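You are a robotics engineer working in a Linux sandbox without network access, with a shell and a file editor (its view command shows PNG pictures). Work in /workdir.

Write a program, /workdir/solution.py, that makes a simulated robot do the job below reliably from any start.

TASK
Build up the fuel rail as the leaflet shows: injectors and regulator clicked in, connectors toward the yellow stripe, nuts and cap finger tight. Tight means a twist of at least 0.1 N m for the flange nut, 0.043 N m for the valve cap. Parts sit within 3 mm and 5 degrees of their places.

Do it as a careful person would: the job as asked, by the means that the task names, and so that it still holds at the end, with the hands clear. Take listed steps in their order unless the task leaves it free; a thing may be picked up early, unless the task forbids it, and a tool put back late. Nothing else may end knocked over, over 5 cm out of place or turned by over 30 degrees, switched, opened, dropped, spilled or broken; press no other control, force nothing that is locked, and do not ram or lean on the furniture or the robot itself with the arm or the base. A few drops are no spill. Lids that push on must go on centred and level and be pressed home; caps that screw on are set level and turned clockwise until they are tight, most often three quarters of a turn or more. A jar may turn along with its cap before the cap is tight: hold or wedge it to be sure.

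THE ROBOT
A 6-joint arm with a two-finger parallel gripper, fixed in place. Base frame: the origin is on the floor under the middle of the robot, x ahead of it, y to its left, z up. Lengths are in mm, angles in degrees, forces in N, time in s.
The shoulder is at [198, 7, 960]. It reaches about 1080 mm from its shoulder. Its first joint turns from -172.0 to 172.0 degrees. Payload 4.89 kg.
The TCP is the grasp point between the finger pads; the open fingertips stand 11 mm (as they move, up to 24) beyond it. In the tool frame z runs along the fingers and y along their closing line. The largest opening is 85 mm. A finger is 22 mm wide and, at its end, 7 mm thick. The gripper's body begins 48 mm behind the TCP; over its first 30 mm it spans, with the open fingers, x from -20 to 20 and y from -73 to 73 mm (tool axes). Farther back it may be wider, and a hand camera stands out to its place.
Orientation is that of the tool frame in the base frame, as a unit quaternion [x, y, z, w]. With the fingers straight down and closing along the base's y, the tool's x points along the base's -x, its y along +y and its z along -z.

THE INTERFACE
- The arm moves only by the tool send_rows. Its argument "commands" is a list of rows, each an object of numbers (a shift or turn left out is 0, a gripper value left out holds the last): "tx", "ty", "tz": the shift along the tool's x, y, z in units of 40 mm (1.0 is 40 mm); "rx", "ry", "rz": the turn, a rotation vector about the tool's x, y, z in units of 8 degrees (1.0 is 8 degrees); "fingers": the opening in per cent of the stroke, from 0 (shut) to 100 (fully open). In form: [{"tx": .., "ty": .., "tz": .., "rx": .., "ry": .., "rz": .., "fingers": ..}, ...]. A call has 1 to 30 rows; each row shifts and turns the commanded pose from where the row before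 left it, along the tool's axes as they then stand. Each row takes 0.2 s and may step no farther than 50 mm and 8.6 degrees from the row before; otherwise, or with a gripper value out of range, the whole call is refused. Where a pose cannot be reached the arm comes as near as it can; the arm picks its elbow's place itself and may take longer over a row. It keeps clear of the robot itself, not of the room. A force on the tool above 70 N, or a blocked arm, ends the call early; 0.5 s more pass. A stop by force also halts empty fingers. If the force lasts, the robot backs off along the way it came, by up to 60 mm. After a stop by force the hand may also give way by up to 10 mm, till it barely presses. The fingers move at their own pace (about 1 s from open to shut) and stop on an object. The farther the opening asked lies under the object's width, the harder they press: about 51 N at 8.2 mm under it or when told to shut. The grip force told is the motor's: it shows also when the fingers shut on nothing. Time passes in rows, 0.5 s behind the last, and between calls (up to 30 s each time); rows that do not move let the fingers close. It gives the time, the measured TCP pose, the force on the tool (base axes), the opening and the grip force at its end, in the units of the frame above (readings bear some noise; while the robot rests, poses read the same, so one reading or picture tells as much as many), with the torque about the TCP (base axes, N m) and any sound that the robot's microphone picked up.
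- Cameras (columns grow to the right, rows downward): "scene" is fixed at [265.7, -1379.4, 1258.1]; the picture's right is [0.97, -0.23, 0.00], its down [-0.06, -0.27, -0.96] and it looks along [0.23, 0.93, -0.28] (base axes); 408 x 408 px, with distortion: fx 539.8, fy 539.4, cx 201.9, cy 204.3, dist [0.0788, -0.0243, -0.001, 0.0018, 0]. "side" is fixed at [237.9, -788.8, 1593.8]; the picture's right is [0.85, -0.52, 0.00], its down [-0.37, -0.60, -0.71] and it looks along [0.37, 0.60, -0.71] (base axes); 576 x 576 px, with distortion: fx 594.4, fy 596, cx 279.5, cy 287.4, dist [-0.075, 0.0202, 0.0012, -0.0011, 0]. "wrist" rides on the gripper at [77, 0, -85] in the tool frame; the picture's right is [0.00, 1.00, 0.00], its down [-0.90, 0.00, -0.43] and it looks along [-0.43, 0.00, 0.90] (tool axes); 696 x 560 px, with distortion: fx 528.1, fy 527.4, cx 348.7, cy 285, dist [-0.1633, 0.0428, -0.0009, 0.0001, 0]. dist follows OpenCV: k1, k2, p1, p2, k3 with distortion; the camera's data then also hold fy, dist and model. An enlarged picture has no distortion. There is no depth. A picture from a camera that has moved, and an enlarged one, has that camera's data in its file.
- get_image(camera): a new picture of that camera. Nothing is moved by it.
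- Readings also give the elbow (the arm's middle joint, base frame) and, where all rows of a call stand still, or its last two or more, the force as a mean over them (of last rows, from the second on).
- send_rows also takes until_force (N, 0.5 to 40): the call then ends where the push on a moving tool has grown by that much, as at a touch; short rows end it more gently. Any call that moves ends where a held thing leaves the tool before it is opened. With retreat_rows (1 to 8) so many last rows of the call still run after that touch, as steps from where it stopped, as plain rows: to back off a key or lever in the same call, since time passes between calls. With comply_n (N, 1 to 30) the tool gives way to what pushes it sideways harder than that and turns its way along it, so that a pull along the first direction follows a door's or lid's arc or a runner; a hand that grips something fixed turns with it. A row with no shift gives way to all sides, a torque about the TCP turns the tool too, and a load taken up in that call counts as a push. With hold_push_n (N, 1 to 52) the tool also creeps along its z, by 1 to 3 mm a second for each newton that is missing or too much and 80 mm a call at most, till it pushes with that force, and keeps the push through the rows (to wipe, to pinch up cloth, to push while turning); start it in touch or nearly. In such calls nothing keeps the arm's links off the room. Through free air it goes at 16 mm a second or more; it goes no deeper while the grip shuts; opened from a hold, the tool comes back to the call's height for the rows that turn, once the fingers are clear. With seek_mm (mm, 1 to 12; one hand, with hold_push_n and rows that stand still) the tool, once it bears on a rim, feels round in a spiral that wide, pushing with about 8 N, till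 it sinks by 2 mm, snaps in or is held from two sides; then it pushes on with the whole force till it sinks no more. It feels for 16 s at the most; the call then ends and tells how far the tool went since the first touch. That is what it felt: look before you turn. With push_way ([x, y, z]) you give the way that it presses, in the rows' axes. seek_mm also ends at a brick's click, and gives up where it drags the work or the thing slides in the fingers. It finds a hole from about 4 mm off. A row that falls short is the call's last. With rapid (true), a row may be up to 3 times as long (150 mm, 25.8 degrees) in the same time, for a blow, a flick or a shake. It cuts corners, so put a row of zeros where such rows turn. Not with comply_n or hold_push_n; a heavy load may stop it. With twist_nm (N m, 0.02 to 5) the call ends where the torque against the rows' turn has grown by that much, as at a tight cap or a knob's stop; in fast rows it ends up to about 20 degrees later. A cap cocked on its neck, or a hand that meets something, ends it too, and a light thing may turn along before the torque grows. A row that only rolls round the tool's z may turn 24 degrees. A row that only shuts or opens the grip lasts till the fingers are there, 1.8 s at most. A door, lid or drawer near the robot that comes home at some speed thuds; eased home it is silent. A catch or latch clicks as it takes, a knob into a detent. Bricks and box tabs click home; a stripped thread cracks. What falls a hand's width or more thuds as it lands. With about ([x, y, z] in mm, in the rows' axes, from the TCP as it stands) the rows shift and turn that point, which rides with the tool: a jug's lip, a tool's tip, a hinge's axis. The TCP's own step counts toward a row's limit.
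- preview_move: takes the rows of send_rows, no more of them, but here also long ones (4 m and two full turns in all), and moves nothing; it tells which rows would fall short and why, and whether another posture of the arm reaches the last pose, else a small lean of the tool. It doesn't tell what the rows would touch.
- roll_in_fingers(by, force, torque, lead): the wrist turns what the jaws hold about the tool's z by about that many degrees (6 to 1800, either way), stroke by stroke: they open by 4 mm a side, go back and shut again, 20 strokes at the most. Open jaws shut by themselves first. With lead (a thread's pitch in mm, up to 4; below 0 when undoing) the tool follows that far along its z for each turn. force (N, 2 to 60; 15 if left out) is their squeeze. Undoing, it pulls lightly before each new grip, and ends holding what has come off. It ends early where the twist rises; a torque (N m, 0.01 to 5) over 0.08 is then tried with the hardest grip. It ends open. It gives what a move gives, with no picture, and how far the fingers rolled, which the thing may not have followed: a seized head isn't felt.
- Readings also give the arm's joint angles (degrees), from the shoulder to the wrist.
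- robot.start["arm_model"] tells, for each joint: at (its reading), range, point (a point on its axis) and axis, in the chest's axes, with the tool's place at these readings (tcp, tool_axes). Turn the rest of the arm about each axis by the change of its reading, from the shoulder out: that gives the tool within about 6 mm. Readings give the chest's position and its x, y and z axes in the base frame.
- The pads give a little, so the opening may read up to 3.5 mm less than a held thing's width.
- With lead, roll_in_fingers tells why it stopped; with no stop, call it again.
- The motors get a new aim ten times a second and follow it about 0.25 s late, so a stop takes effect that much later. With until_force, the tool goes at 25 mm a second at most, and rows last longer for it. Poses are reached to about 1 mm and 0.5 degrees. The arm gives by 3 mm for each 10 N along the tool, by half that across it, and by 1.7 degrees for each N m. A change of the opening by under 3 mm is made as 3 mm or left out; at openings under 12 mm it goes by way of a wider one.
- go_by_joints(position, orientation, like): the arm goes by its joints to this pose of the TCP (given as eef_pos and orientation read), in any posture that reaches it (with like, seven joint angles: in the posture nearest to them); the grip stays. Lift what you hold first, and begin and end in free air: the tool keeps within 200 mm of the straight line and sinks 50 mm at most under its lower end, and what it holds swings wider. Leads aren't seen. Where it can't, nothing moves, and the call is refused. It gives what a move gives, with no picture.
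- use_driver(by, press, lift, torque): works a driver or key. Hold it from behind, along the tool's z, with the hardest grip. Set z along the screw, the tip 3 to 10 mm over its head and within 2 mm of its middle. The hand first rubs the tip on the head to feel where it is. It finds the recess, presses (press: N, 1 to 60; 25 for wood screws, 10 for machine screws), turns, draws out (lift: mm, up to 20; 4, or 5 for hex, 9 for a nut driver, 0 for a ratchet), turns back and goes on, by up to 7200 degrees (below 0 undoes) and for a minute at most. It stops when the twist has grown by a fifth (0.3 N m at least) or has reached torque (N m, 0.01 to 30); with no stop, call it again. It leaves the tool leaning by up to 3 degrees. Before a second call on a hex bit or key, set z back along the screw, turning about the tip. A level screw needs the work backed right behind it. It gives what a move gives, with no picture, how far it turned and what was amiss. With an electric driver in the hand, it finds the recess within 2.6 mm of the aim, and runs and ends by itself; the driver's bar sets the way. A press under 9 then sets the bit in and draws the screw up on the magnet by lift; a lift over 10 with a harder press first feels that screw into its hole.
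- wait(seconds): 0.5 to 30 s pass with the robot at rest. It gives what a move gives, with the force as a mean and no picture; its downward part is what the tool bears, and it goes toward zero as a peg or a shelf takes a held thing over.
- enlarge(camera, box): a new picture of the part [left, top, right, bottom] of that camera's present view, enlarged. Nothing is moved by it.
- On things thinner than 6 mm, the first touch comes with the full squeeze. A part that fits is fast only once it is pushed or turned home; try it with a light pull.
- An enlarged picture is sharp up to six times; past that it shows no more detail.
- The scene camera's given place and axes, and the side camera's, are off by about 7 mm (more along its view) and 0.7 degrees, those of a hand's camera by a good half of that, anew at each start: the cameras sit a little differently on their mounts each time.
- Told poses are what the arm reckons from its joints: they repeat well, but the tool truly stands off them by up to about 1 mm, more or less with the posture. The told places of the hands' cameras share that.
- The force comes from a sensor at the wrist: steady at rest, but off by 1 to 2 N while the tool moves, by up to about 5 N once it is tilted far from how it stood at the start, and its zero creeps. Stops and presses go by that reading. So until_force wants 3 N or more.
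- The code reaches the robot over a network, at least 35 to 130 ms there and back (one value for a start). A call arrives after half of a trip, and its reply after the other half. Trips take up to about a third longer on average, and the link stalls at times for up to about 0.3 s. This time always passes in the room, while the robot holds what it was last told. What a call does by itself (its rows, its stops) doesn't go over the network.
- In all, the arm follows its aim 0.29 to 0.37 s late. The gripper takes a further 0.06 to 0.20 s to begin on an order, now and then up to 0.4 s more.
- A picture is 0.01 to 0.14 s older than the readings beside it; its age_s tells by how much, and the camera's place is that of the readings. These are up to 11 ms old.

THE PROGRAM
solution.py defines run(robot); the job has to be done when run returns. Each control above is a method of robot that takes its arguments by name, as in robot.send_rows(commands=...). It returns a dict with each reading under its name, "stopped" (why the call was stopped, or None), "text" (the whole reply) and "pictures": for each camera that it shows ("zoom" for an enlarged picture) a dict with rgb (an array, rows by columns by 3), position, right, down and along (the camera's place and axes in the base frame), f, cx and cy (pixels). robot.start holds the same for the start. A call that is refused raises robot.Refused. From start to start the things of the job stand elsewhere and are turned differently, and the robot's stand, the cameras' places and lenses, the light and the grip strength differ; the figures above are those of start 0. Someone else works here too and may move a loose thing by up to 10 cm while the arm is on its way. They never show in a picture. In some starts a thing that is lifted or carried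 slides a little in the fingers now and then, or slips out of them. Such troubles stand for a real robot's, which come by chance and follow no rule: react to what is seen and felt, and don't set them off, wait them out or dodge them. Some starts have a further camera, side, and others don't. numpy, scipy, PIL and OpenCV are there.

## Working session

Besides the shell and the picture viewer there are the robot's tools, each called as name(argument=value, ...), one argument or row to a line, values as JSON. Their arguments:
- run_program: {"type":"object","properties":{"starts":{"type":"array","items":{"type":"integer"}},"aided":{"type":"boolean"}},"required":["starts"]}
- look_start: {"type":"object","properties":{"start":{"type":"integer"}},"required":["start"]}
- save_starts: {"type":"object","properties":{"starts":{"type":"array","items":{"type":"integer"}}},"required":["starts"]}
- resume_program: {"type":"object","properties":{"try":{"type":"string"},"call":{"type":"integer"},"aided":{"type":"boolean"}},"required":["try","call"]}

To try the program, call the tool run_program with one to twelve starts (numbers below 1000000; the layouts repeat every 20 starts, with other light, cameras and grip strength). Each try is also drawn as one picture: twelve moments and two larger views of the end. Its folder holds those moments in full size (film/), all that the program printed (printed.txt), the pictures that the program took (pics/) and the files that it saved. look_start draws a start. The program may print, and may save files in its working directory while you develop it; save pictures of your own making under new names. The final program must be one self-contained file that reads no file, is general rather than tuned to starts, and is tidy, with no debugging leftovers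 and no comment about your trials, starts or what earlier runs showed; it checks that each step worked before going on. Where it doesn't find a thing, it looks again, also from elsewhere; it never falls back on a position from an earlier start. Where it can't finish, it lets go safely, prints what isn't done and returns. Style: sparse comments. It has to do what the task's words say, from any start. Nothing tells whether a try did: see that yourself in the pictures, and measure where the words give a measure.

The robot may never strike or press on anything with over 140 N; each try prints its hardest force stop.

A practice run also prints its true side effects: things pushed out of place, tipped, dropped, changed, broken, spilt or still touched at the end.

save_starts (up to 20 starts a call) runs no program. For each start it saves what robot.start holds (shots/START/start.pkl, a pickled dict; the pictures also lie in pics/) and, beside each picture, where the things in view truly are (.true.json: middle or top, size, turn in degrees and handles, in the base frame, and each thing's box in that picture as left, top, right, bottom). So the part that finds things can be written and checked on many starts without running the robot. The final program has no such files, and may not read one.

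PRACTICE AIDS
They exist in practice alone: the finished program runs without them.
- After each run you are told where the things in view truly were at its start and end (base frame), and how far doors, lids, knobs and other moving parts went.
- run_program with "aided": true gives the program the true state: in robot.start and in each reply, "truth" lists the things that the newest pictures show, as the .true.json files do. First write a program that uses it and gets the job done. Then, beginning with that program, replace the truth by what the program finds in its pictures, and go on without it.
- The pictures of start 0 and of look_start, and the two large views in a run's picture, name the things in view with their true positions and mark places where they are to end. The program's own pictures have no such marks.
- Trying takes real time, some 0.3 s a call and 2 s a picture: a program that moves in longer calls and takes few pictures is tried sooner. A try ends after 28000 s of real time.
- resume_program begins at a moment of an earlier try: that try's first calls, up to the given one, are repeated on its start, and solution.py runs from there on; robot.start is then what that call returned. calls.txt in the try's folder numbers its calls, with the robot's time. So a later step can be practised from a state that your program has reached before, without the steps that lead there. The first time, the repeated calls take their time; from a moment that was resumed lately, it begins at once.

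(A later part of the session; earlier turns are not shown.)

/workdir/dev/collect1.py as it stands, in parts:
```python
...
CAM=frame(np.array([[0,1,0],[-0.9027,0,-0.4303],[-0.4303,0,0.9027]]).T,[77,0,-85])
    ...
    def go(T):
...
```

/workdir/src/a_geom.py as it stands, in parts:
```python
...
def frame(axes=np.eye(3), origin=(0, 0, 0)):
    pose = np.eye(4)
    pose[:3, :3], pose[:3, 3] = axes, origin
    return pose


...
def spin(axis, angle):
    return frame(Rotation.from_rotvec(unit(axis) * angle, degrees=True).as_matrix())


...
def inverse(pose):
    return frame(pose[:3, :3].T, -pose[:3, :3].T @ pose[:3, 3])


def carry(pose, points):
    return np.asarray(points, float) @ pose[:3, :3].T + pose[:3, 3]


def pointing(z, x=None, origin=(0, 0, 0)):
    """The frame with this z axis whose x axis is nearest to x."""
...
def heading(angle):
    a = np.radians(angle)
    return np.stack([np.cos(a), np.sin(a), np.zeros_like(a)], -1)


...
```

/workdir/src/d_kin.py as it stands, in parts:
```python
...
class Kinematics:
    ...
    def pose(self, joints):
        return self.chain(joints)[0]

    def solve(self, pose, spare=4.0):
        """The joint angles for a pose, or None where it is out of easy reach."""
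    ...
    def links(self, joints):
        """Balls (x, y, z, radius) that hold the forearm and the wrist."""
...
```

run_program(
  starts=[0,1,2,3,4,5,6,7,8,9],
  aided=true,
)

```text
start 0: the program ran to its end; ended at 12 s after 8 calls; force stops 0; side effects: none; picture: runs/006_start0/film.png
truly, at the start (base frame, mm): fuel rail middle [582.0, 102.0, 763.0], turned -11.0 degrees; green injector middle [664.0, 11.0, 753.0], turned 86.0 degrees; green injector middle [506.0, -239.0, 749.0], turned -16.0 degrees; green injector middle [812.0, 228.0, 749.0], turned 16.0 degrees; green injector middle [499.0, -116.0, 749.0], turned -40.0 degrees; flange nut middle [729.0, -248.0, 745.0], turned 107.0 degrees; flange nut middle [752.0, -479.0, 745.0], turned 52.0 degrees; pressure regulator middle [610.0, -404.0, 759.0], turned 149.0 degrees; valve cap middle [792.0, -400.0, 748.0], turned -31.0 degrees
truly, at the end (base frame, mm): fuel rail middle [582.0, 102.0, 763.0], turned -11.0 degrees; green injector middle [664.0, 11.0, 753.0], turned 86.0 degrees; green injector middle [506.0, -239.0, 749.0], turned -16.0 degrees; green injector middle [812.0, 228.0, 749.0], turned 16.0 degrees; green injector middle [499.0, -116.0, 749.0], turned -40.0 degrees; flange nut middle [729.0, -248.0, 745.0], turned 107.0 degrees; flange nut middle [752.0, -479.0, 745.0], turned 52.0 degrees; pressure regulator middle [610.0, -404.0, 759.0], turned 149.0 degrees; valve cap middle [792.0, -400.0, 748.0], turned -31.0 degrees

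start 1: the program ran to its end; ended at 13 s after 8 calls; force stops 0; side effects: none; picture: runs/006_start1/film.png
truly, at the start (base frame, mm): fuel rail middle [728.0, 297.0, 763.0], turned 95.0 degrees; green injector middle [505.0, 216.0, 749.0], turned -135.0 degrees; green injector middle [742.0, 63.0, 749.0], turned -79.0 degrees; green injector middle [554.0, 420.0, 749.0], turned 81.0 degrees; green injector middle [464.0, 23.0, 749.0], turned 119.0 degrees; flange nut middle [518.0, -69.0, 745.0], turned 114.0 degrees; flange nut middle [438.0, -104.0, 745.0], turned 69.0 degrees; pressure regulator middle [765.0, -246.0, 758.0], turned 79.0 degrees; valve cap middle [726.0, -385.0, 748.0], turned 62.0 degrees
truly, at the end (base frame, mm): fuel rail middle [728.0, 297.0, 763.0], turned 95.0 degrees; green injector middle [505.0, 216.0, 749.0], turned -135.0 degrees; green injector middle [742.0, 63.0, 749.0], turned -79.0 degrees; green injector middle [554.0, 420.0, 749.0], turned 81.0 degrees; green injector middle [464.0, 23.0, 749.0], turned 119.0 degrees; flange nut middle [518.0, -69.0, 745.0], turned 114.0 degrees; flange nut middle [438.0, -104.0, 745.0], turned 69.0 degrees; pressure regulator middle [765.0, -246.0, 758.0], turned 79.0 degrees; valve cap middle [726.0, -385.0, 748.0], turned 62.0 degrees

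start 2: the program ran to its end; ended at 12 s after 8 calls; force stops 0; side effects: none; picture: runs/006_start2/film.png
truly, at the start (base frame, mm): fuel rail middle [395.0, 161.0, 763.0], turned 106.0 degrees; green injector middle [654.0, 153.0, 749.0], turned 169.0 degrees; green injector middle [644.0, -26.0, 753.0], turned 8.0 degrees; green injector middle [695.0, 251.0, 749.0], turned 29.0 degrees; green injector middle [567.0, 117.0, 749.0], turned -156.0 degrees; flange nut middle [475.0, -349.0, 745.0], turned -14.0 degrees; flange nut middle [778.0, -371.0, 745.0], turned 159.0 degrees; pressure regulator middle [688.0, -283.0, 758.0], turned -7.0 degrees; valve cap middle [706.0, -531.0, 748.0], turned 4.0 degrees
truly, at the end (base frame, mm): fuel rail middle [395.0, 161.0, 763.0], turned 106.0 degrees; green injector middle [654.0, 153.0, 749.0], turned 169.0 degrees; green injector middle [644.0, -26.0, 753.0], turned 8.0 degrees; green injector middle [695.0, 251.0, 749.0], turned 29.0 degrees; green injector middle [567.0, 117.0, 749.0], turned -156.0 degrees; flange nut middle [475.0, -349.0, 745.0], turned -14.0 degrees; flange nut middle [778.0, -371.0, 745.0], turned 159.0 degrees; pressure regulator middle [688.0, -283.0, 758.0], turned -7.0 degrees; valve cap middle [706.0, -531.0, 748.0], turned 4.0 degrees

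start 3: the program ran to its end; ended at 12 s after 8 calls; force stops 0; side effects: none; picture: runs/006_start3/film.png
truly, at the start (base frame, mm): fuel rail middle [558.0, -255.0, 763.0], turned -37.0 degrees; green injector middle [590.0, -68.0, 749.0], turned -36.0 degrees; green injector middle [563.0, -422.0, 749.0], turned 77.0 degrees; green injector middle [706.0, -116.0, 750.0], turned 58.0 degrees; green injector middle [504.0, -525.0, 749.0], turned 149.0 degrees; flange nut middle [43.0, -713.0, 745.0], turned -18.0 degrees; flange nut middle [142.0, -654.0, 745.0], turned 34.0 degrees; pressure regulator middle [368.0, -346.0, 759.0], turned 138.0 degrees; valve cap middle [317.0, -398.0, 748.0], turned 30.0 degrees
truly, at the end (base frame, mm): fuel rail middle [558.0, -255.0, 763.0], turned -37.0 degrees; green injector middle [590.0, -68.0, 749.0], turned -36.0 degrees; green injector middle [563.0, -422.0, 749.0], turned 77.0 degrees; green injector middle [706.0, -116.0, 750.0], turned 58.0 degrees; green injector middle [504.0, -525.0, 749.0], turned 149.0 degrees; flange nut middle [43.0, -713.0, 745.0], turned -18.0 degrees; flange nut middle [142.0, -654.0, 745.0], turned 34.0 degrees; pressure regulator middle [368.0, -346.0, 759.0], turned 138.0 degrees; valve cap middle [317.0, -398.0, 748.0], turned 30.0 degrees

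start 4: the program ran to its end; ended at 12 s after 8 calls; force stops 0; side effects: none; picture: runs/006_start4/film.png
truly, at the start (base frame, mm): fuel rail middle [741.0, 84.0, 763.0], turned -164.0 degrees; green injector middle [645.0, 201.0, 749.0], turned 66.0 degrees; green injector middle [677.0, 288.0, 749.0], turned 11.0 degrees; green injector middle [748.0, 348.0, 749.0], turned 107.0 degrees; green injector middle [974.0, 136.0, 749.0], turned -20.0 degrees; flange nut middle [590.0, -113.0, 745.0], turned -78.0 degrees; flange nut middle [679.0, -477.0, 745.0], turned 26.0 degrees; pressure regulator middle [600.0, -230.0, 758.0], turned -21.0 degrees; valve cap middle [932.0, -455.0, 748.0], turned -60.0 degrees
truly, at the end (base frame, mm): fuel rail middle [741.0, 84.0, 763.0], turned -164.0 degrees; green injector middle [645.0, 201.0, 749.0], turned 66.0 degrees; green injector middle [677.0, 288.0, 749.0], turned 11.0 degrees; green injector middle [748.0, 348.0, 749.0], turned 107.0 degrees; green injector middle [974.0, 136.0, 749.0], turned -20.0 degrees; flange nut middle [590.0, -113.0, 745.0], turned -78.0 degrees; flange nut middle [679.0, -477.0, 745.0], turned 26.0 degrees; pressure regulator middle [600.0, -230.0, 758.0], turned -21.0 degrees; valve cap middle [932.0, -455.0, 748.0], turned -60.0 degrees

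start 5: the program ran to its end; ended at 11 s after 8 calls; force stops 0; side effects: none; picture: runs/006_start5/film.png
truly, at the start (base frame, mm): fuel rail middle [439.0, 28.0, 763.0], turned -115.0 degrees; green injector middle [660.0, 352.0, 749.0], turned -10.0 degrees; green injector middle [671.0, 131.0, 749.0], turned 136.0 degrees; green injector middle [584.0, 57.0, 755.0], turned 90.0 degrees; green injector middle [632.0, 265.0, 749.0], turned 127.0 degrees; flange nut middle [533.0, -357.0, 745.0], turned 1.0 degrees; flange nut middle [712.0, -212.0, 745.0], turned -172.0 degrees; pressure regulator middle [694.0, -117.0, 758.0], turned -27.0 degrees; valve cap middle [508.0, -483.0, 748.0], turned -134.0 degrees; leaflet middle [864.0, -230.0, 873.0], turned -84.0 degrees
truly, at the end (base frame, mm): fuel rail middle [439.0, 28.0, 763.0], turned -115.0 degrees; green injector middle [660.0, 352.0, 749.0], turned -10.0 degrees; green injector middle [671.0, 131.0, 749.0], turned 136.0 degrees; green injector middle [584.0, 57.0, 755.0], turned 90.0 degrees; green injector middle [632.0, 265.0, 749.0], turned 127.0 degrees; flange nut middle [533.0, -357.0, 745.0], turned 1.0 degrees; flange nut middle [712.0, -212.0, 745.0], turned -172.0 degrees; pressure regulator middle [694.0, -117.0, 758.0], turned -27.0 degrees; valve cap middle [508.0, -483.0, 748.0], turned -134.0 degrees

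start 6: the program ran to its end; ended at 11 s after 8 calls; force stops 0; side effects: none; picture: runs/006_start6/film.png
truly, at the start (base frame, mm): fuel rail middle [594.0, 272.0, 763.0], turned -1.0 degrees; green injector middle [692.0, 194.0, 749.0], turned -42.0 degrees; green injector middle [527.0, -94.0, 749.0], turned 153.0 degrees; green injector middle [625.0, 9.0, 756.0], turned 108.0 degrees; green injector middle [544.0, 22.0, 753.0], turned 137.0 degrees; flange nut middle [475.0, -177.0, 745.0], turned -69.0 degrees; flange nut middle [597.0, -520.0, 745.0], turned -46.0 degrees; pressure regulator middle [686.0, -325.0, 761.0], turned 9.0 degrees; valve cap middle [468.0, -491.0, 748.0], turned -179.0 degrees
truly, at the end (base frame, mm): fuel rail middle [594.0, 272.0, 763.0], turned -1.0 degrees; green injector middle [692.0, 194.0, 749.0], turned -42.0 degrees; green injector middle [527.0, -94.0, 749.0], turned 153.0 degrees; green injector middle [625.0, 9.0, 756.0], turned 108.0 degrees; green injector middle [544.0, 22.0, 753.0], turned 137.0 degrees; flange nut middle [475.0, -177.0, 745.0], turned -69.0 degrees; flange nut middle [597.0, -520.0, 745.0], turned -46.0 degrees; pressure regulator middle [686.0, -325.0, 761.0], turned 9.0 degrees; valve cap middle [468.0, -491.0, 748.0], turned -179.0 degrees

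start 7: the program ran to its end; ended at 12 s after 8 calls; force stops 0; side effects: none; picture: runs/006_start7/film.png
truly, at the start (base frame, mm): fuel rail middle [715.0, 322.0, 763.0], turned -2.0 degrees; green injector middle [625.0, 574.0, 749.0], turned 85.0 degrees; green injector middle [772.0, 226.0, 749.0], turned 90.0 degrees; green injector middle [717.0, 536.0, 749.0], turned 104.0 degrees; green injector middle [736.0, 139.0, 754.0], turned -30.0 degrees; flange nut middle [501.0, 15.0, 745.0], turned -105.0 degrees; flange nut middle [752.0, -262.0, 745.0], turned -169.0 degrees; pressure regulator middle [793.0, 59.0, 758.0], turned -163.0 degrees; valve cap middle [614.0, -181.0, 748.0], turned -159.0 degrees
truly, at the end (base frame, mm): fuel rail middle [715.0, 322.0, 763.0], turned -2.0 degrees; green injector middle [625.0, 574.0, 749.0], turned 85.0 degrees; green injector middle [772.0, 226.0, 749.0], turned 90.0 degrees; green injector middle [717.0, 536.0, 749.0], turned 104.0 degrees; green injector middle [736.0, 139.0, 754.0], turned -30.0 degrees; flange nut middle [501.0, 15.0, 745.0], turned -105.0 degrees; flange nut middle [752.0, -262.0, 745.0], turned -169.0 degrees; pressure regulator middle [793.0, 59.0, 758.0], turned -163.0 degrees; valve cap middle [614.0, -181.0, 748.0], turned -159.0 degrees

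start 8: the program ran to its end; ended at 12 s after 8 calls; force stops 0; side effects: none; picture: runs/006_start8/film.png
truly, at the start (base frame, mm): fuel rail middle [481.0, 32.0, 763.0], turned -79.0 degrees; green injector middle [612.0, 119.0, 752.0], turned 99.0 degrees; green injector middle [831.0, 281.0, 749.0], turned -81.0 degrees; green injector middle [731.0, 241.0, 749.0], turned 26.0 degrees; green injector middle [565.0, 371.0, 749.0], turned 58.0 degrees; flange nut middle [730.0, -127.0, 745.0], turned -102.0 degrees; flange nut middle [512.0, -436.0, 745.0], turned -128.0 degrees; pressure regulator middle [468.0, -212.0, 759.0], turned -7.0 degrees; valve cap middle [586.0, -322.0, 748.0], turned 109.0 degrees
truly, at the end (base frame, mm): fuel rail middle [481.0, 32.0, 763.0], turned -79.0 degrees; green injector middle [612.0, 119.0, 752.0], turned 99.0 degrees; green injector middle [831.0, 281.0, 749.0], turned -81.0 degrees; green injector middle [731.0, 241.0, 749.0], turned 26.0 degrees; green injector middle [565.0, 371.0, 749.0], turned 58.0 degrees; flange nut middle [730.0, -127.0, 745.0], turned -102.0 degrees; flange nut middle [512.0, -436.0, 745.0], turned -128.0 degrees; pressure regulator middle [468.0, -212.0, 759.0], turned -7.0 degrees; valve cap middle [586.0, -322.0, 748.0], turned 109.0 degrees

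start 9: the program ran to its end; ended at 12 s after 8 calls; force stops 0; side effects: none; picture: runs/006_start9/film.png
truly, at the start (base frame, mm): fuel rail middle [689.0, 37.0, 763.0], turned 4.0 degrees; green injector middle [542.0, 335.0, 749.0], turned -172.0 degrees; green injector middle [885.0, 113.0, 749.0], turned 141.0 degrees; green injector middle [651.0, 286.0, 749.0], turned 80.0 degrees; green injector middle [596.0, 137.0, 749.0], turned -38.0 degrees; flange nut middle [616.0, -378.0, 745.0], turned 85.0 degrees; flange nut middle [538.0, -290.0, 745.0], turned -7.0 degrees; pressure regulator middle [679.0, -375.0, 758.0], turned 44.0 degrees; valve cap middle [576.0, -166.0, 748.0], turned 66.0 degrees
truly, at the end (base frame, mm): fuel rail middle [689.0, 37.0, 763.0], turned 4.0 degrees; green injector middle [542.0, 335.0, 749.0], turned -172.0 degrees; green injector middle [885.0, 113.0, 749.0], turned 141.0 degrees; green injector middle [651.0, 286.0, 749.0], turned 80.0 degrees; green injector middle [596.0, 137.0, 749.0], turned -38.0 degrees; flange nut middle [616.0, -378.0, 745.0], turned 85.0 degrees; flange nut middle [538.0, -290.0, 745.0], turned -7.0 degrees; pressure regulator middle [679.0, -375.0, 758.0], turned 44.0 degrees; valve cap middle [576.0, -166.0, 748.0], turned 66.0 degrees
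```

```bash
ls /workdir/runs
```

```text
002_start0
003_start0
004_start0
005_start0
006_start0
006_start1
006_start2
006_start3
006_start4
006_start5
006_start6
006_start7
006_start8
006_start9
```

```bash
cd /workdir; python3 -c "
import pickle,cv2,numpy as np
rows=[]
for s in [2,3,4,6]:
    V=pickle.load(open(f'runs/006_start{s}/views.pkl','rb'))
    rows.append(np.hstack([cv2.resize(v['rgb'][...,::-1],(470,378),interpolation=cv2.INTER_AREA) for v in V]))
cv2.imwrite('/tmp/a.png',np.vstack(rows))
"
```

```text
(no output)
```

View /tmp/a.png

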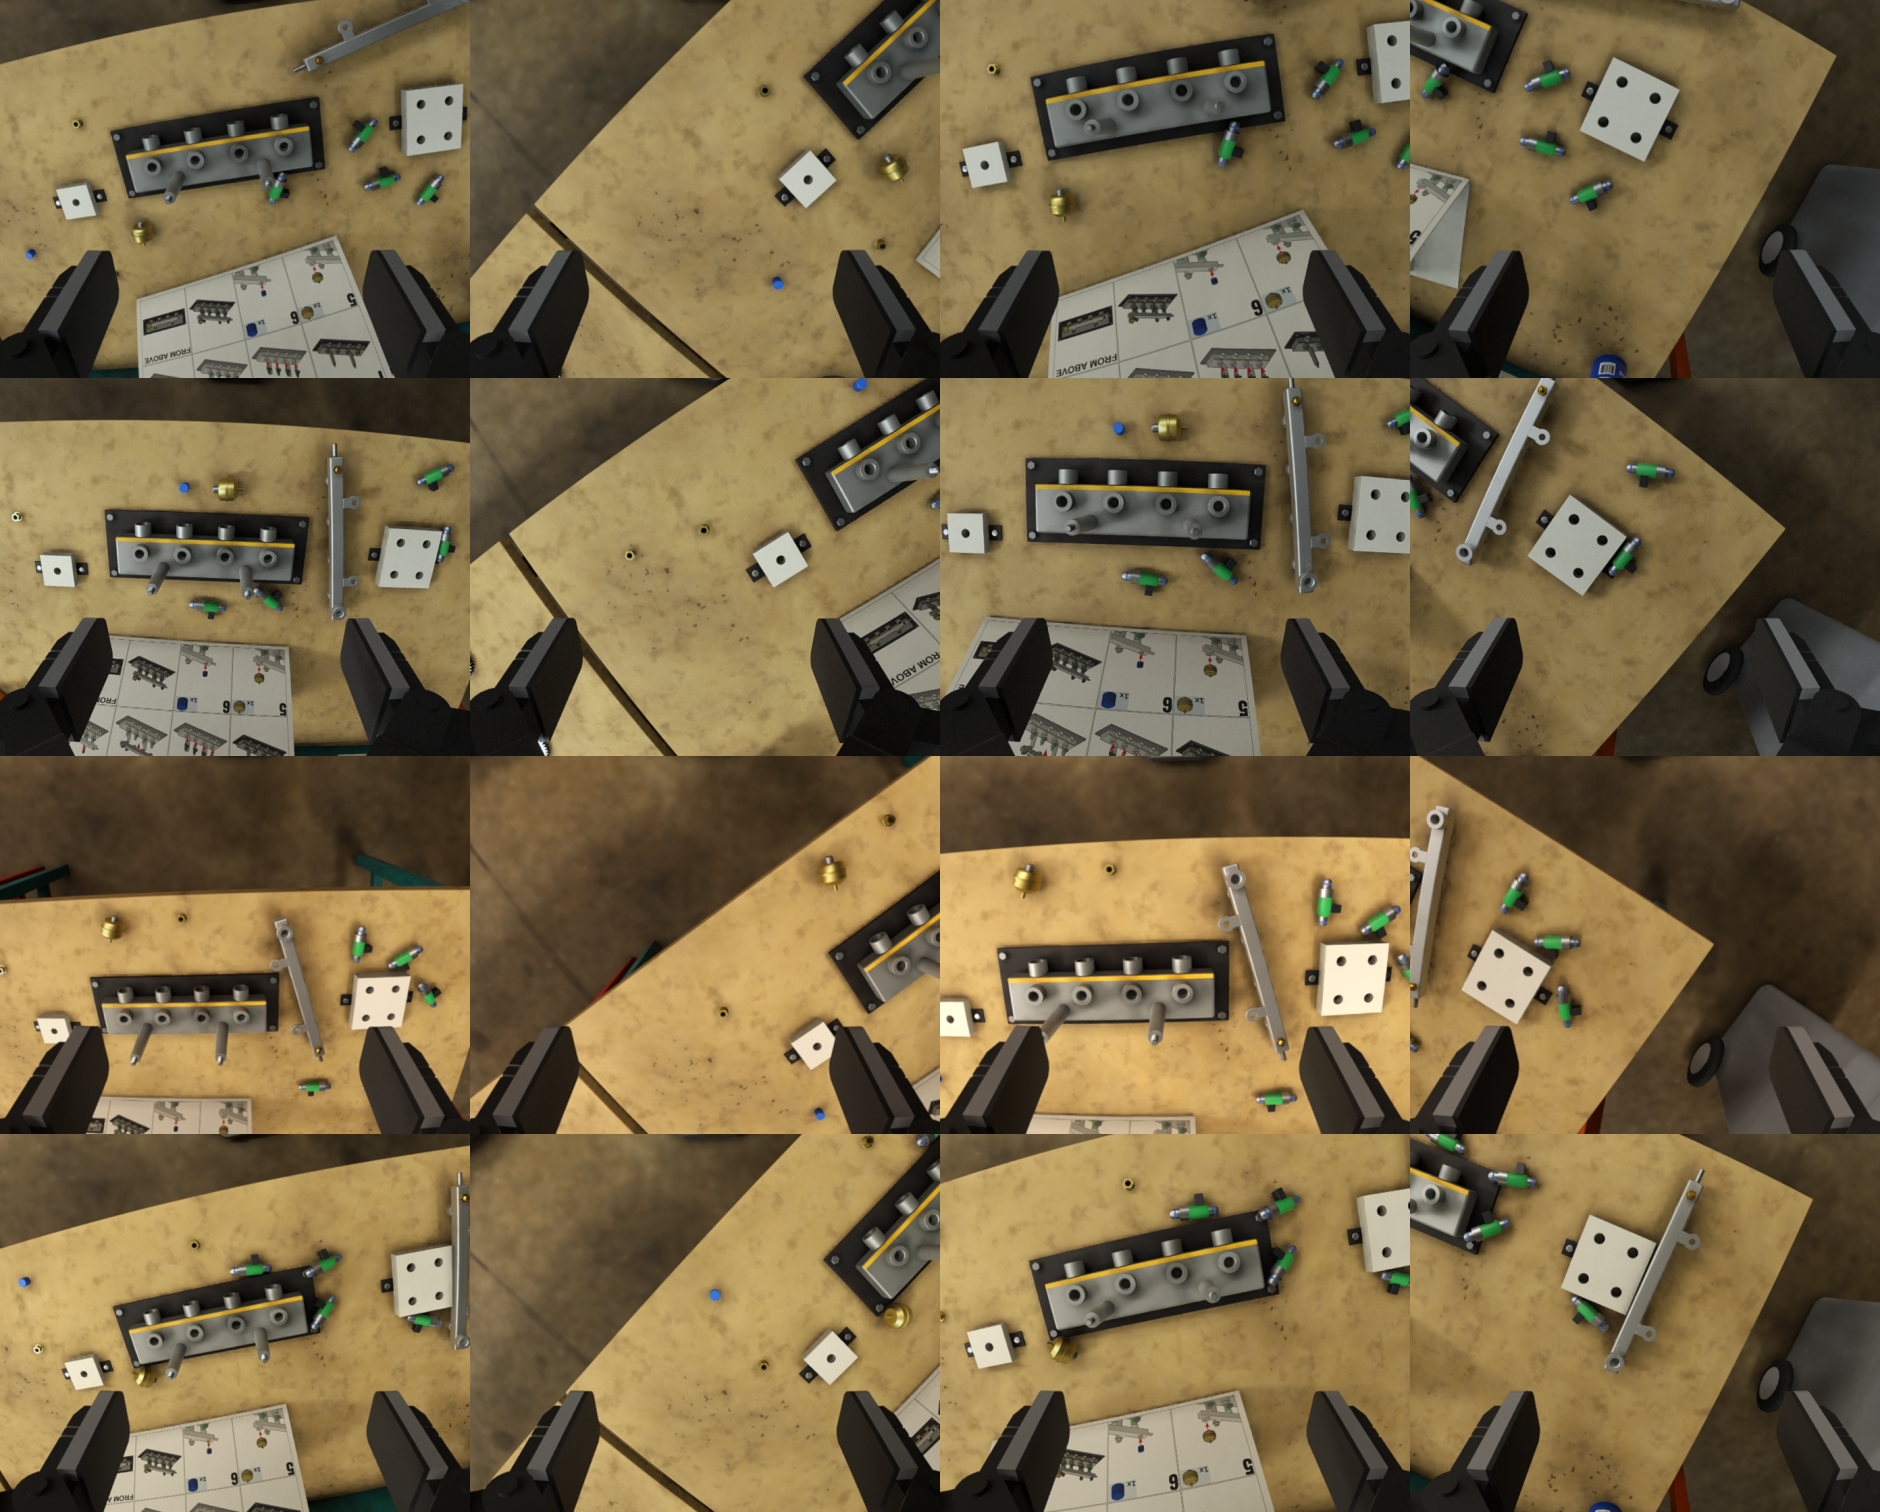

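```bash
cd /workdir; python3 - <<'EOF'
s=open('dev/collect1.py').read()
head=s[:s.index("    out=[]")]
body='''    out={}
    def snap(name,z=None,t=None):
        if z:
            C=pose(st['o'])@CAM; d=carry(inverse(C),t); u=528*d[0]/d[2]+348; v=528*d[1]/d[2]+285
            o=robot.enlarge(camera='wrist',box=[int(u-348/z),int(v-280/z),int(u+348/z),int(v+280/z)]); p=dict(o['pictures']['zoom'])
        else: o=robot.get_image(camera='wrist'); p=dict(o['pictures']['wrist'])
        p['tool']=pose(st['o']); p['gap']=st['o']['finger_gap']; out.setdefault(name,[]).append(p)
    def look(name,t,dist,tilt,az,z,roll=0):
        t=np.array(t,float); e=heading(az)
        eye=t+dist*(np.cos(np.radians(tilt))*Z+np.sin(np.radians(tilt))*e)
        for r in [roll,roll+180]:
            T=pointing(t-eye,heading(az-90),eye)@spin(Z,r)@inverse(CAM)
            q=K.solve(T)
            if q is not None and T[2,3]>900 and T[0,3]<780 and (K.links(q)[:,0]<790).all() and (K.links(q)[:,2]>950).all():
                go(T); snap(name,z,t); return
        print('skip',name,tilt,az)
    go(frame(np.diag([-1.,1,-1]),[500,-150,1100]))
    for gp in [100,60,35,0,100]:
        st['o']=robot.send_rows(commands=[{'fingers':gp}]); st['o']=robot.send_rows(commands=[{'tx':0}]); snap('fing')
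    m=[615,-150,780]
    for tilt,az,d in [(0,180,420),(25,180,420),(25,0,400),(25,90,420),(25,-90,420),(50,180,420),(50,120,450),(50,-120,450),(25,45,400),(25,-135,400)]:
        look('man',m,d,tilt,az,1.15 if abs(np.sin(np.radians(az)))<.5 else None)
    for t in [[605,-60,800],[625,-240,800]]:
        for tilt,az,d in [(5,180,300),(30,180,300),(55,180,380),(50,90,380),(50,-90,380),(25,0,300)]:
            look('man',t,d,tilt,az,2.2)
    go(frame(np.diag([-1.,1,-1]),[500,-150,1100]))
    for t in [[500,110,765],[660,85,765]]:
        for tilt,az,d in [(3,180,280),(25,0,280),(55,90,400),(55,-90,420),(50,170,380)]:
            look('rail',t,d,tilt,az,2.2)
    for tilt,az,d in [(3,180,280),(25,0,280),(50,90,380),(50,170,380)]:
        look('blk4',[620,190,755],d,tilt,az,2.2)
    go(frame(np.diag([-1.,1,-1]),[500,-150,1100]))
    for tilt,az,d in [(3,180,280),(25,0,280),(50,-90,380),(50,170,380),(55,-30,420)]:
        look('inj',[506,-239,749],d,tilt,az,d/75)
    for tilt,az,d in [(10,180,280),(25,-90,280),(55,-120,380),(55,170,380)]:
        look('reg',[610,-404,759],d,tilt,az,d/70)
        look('blk1',[668,-445,759],d,tilt,az,d/100)
    for tilt,az,d in [(15,180,280),(55,-120,380),(55,170,380)]:
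        look('nut',[752,-479,745],d,tilt,az,6)
        look('cap',[792,-400,748],d,tilt,az,6)
    pickle.dump(out,open('views.pkl','wb'))
'''
open('dev/collect2.py','w').write(head+body)
EOF
cat src/a_geom.py src/d_kin.py dev/collect2.py > solution.py
```

```text
(no output)
```

run_program(
  starts=[0],
  aided=true,
)

```text
start 0: the program ran to its end; ended at 201 s after 113 calls; force stops 0; side effects: none; picture: runs/007_start0/film.png
truly, at the start (base frame, mm): fuel rail middle [582.0, 102.0, 763.0], turned -11.0 degrees; green injector middle [664.0, 11.0, 753.0], turned 86.0 degrees; green injector middle [506.0, -239.0, 749.0], turned -16.0 degrees; green injector middle [812.0, 228.0, 749.0], turned 16.0 degrees; green injector middle [499.0, -116.0, 749.0], turned -40.0 degrees; flange nut middle [729.0, -248.0, 745.0], turned 107.0 degrees; flange nut middle [752.0, -479.0, 745.0], turned 52.0 degrees; pressure regulator middle [610.0, -404.0, 759.0], turned 149.0 degrees; valve cap middle [792.0, -400.0, 748.0], turned -31.0 degrees
truly, at the end (base frame, mm): fuel rail middle [582.0, 102.0, 763.0], turned -11.0 degrees; green injector middle [664.0, 11.0, 753.0], turned 86.0 degrees; green injector middle [506.0, -239.0, 749.0], turned -16.0 degrees; green injector middle [812.0, 228.0, 749.0], turned 16.0 degrees; green injector middle [499.0, -116.0, 749.0], turned -40.0 degrees; flange nut middle [729.0, -248.0, 745.0], turned 107.0 degrees; flange nut middle [752.0, -479.0, 745.0], turned 52.0 degrees; pressure regulator middle [610.0, -404.0, 759.0], turned 149.0 degrees; valve cap middle [792.0, -400.0, 748.0], turned -31.0 degrees
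skip man 55 180
skip rail 25 0
skip rail 50 170
skip rail 25 0
skip blk4 25 0
skip inj 50 170
skip inj 55 -30
skip nut 55 -120
skip cap 55 -120
```

```bash
cd /workdir; python3 -c "
import pickle,cv2,numpy as np
V=pickle.load(open('runs/007_start0/views.pkl','rb'))
print({k:len(v) for k,v in V.items()})
ims=[v['rgb'][...,::-1] for v in V['man'][10:16]+V['rail'][:10]]
ims=[cv2.resize(i,(470,378),interpolation=cv2.INTER_AREA) for i in ims]
while len(ims)%4: ims.append(ims[0]*0)
cv2.imwrite('/tmp/a.png',np.vstack([np.hstack(ims[i:i+4]) for i in range(0,len(ims),4)]))
"
```

```text
{'fing': 5, 'man': 21, 'rail': 7, 'blk4': 3, 'inj': 3, 'reg': 4, 'blk1': 4, 'nut': 2, 'cap': 2}
```

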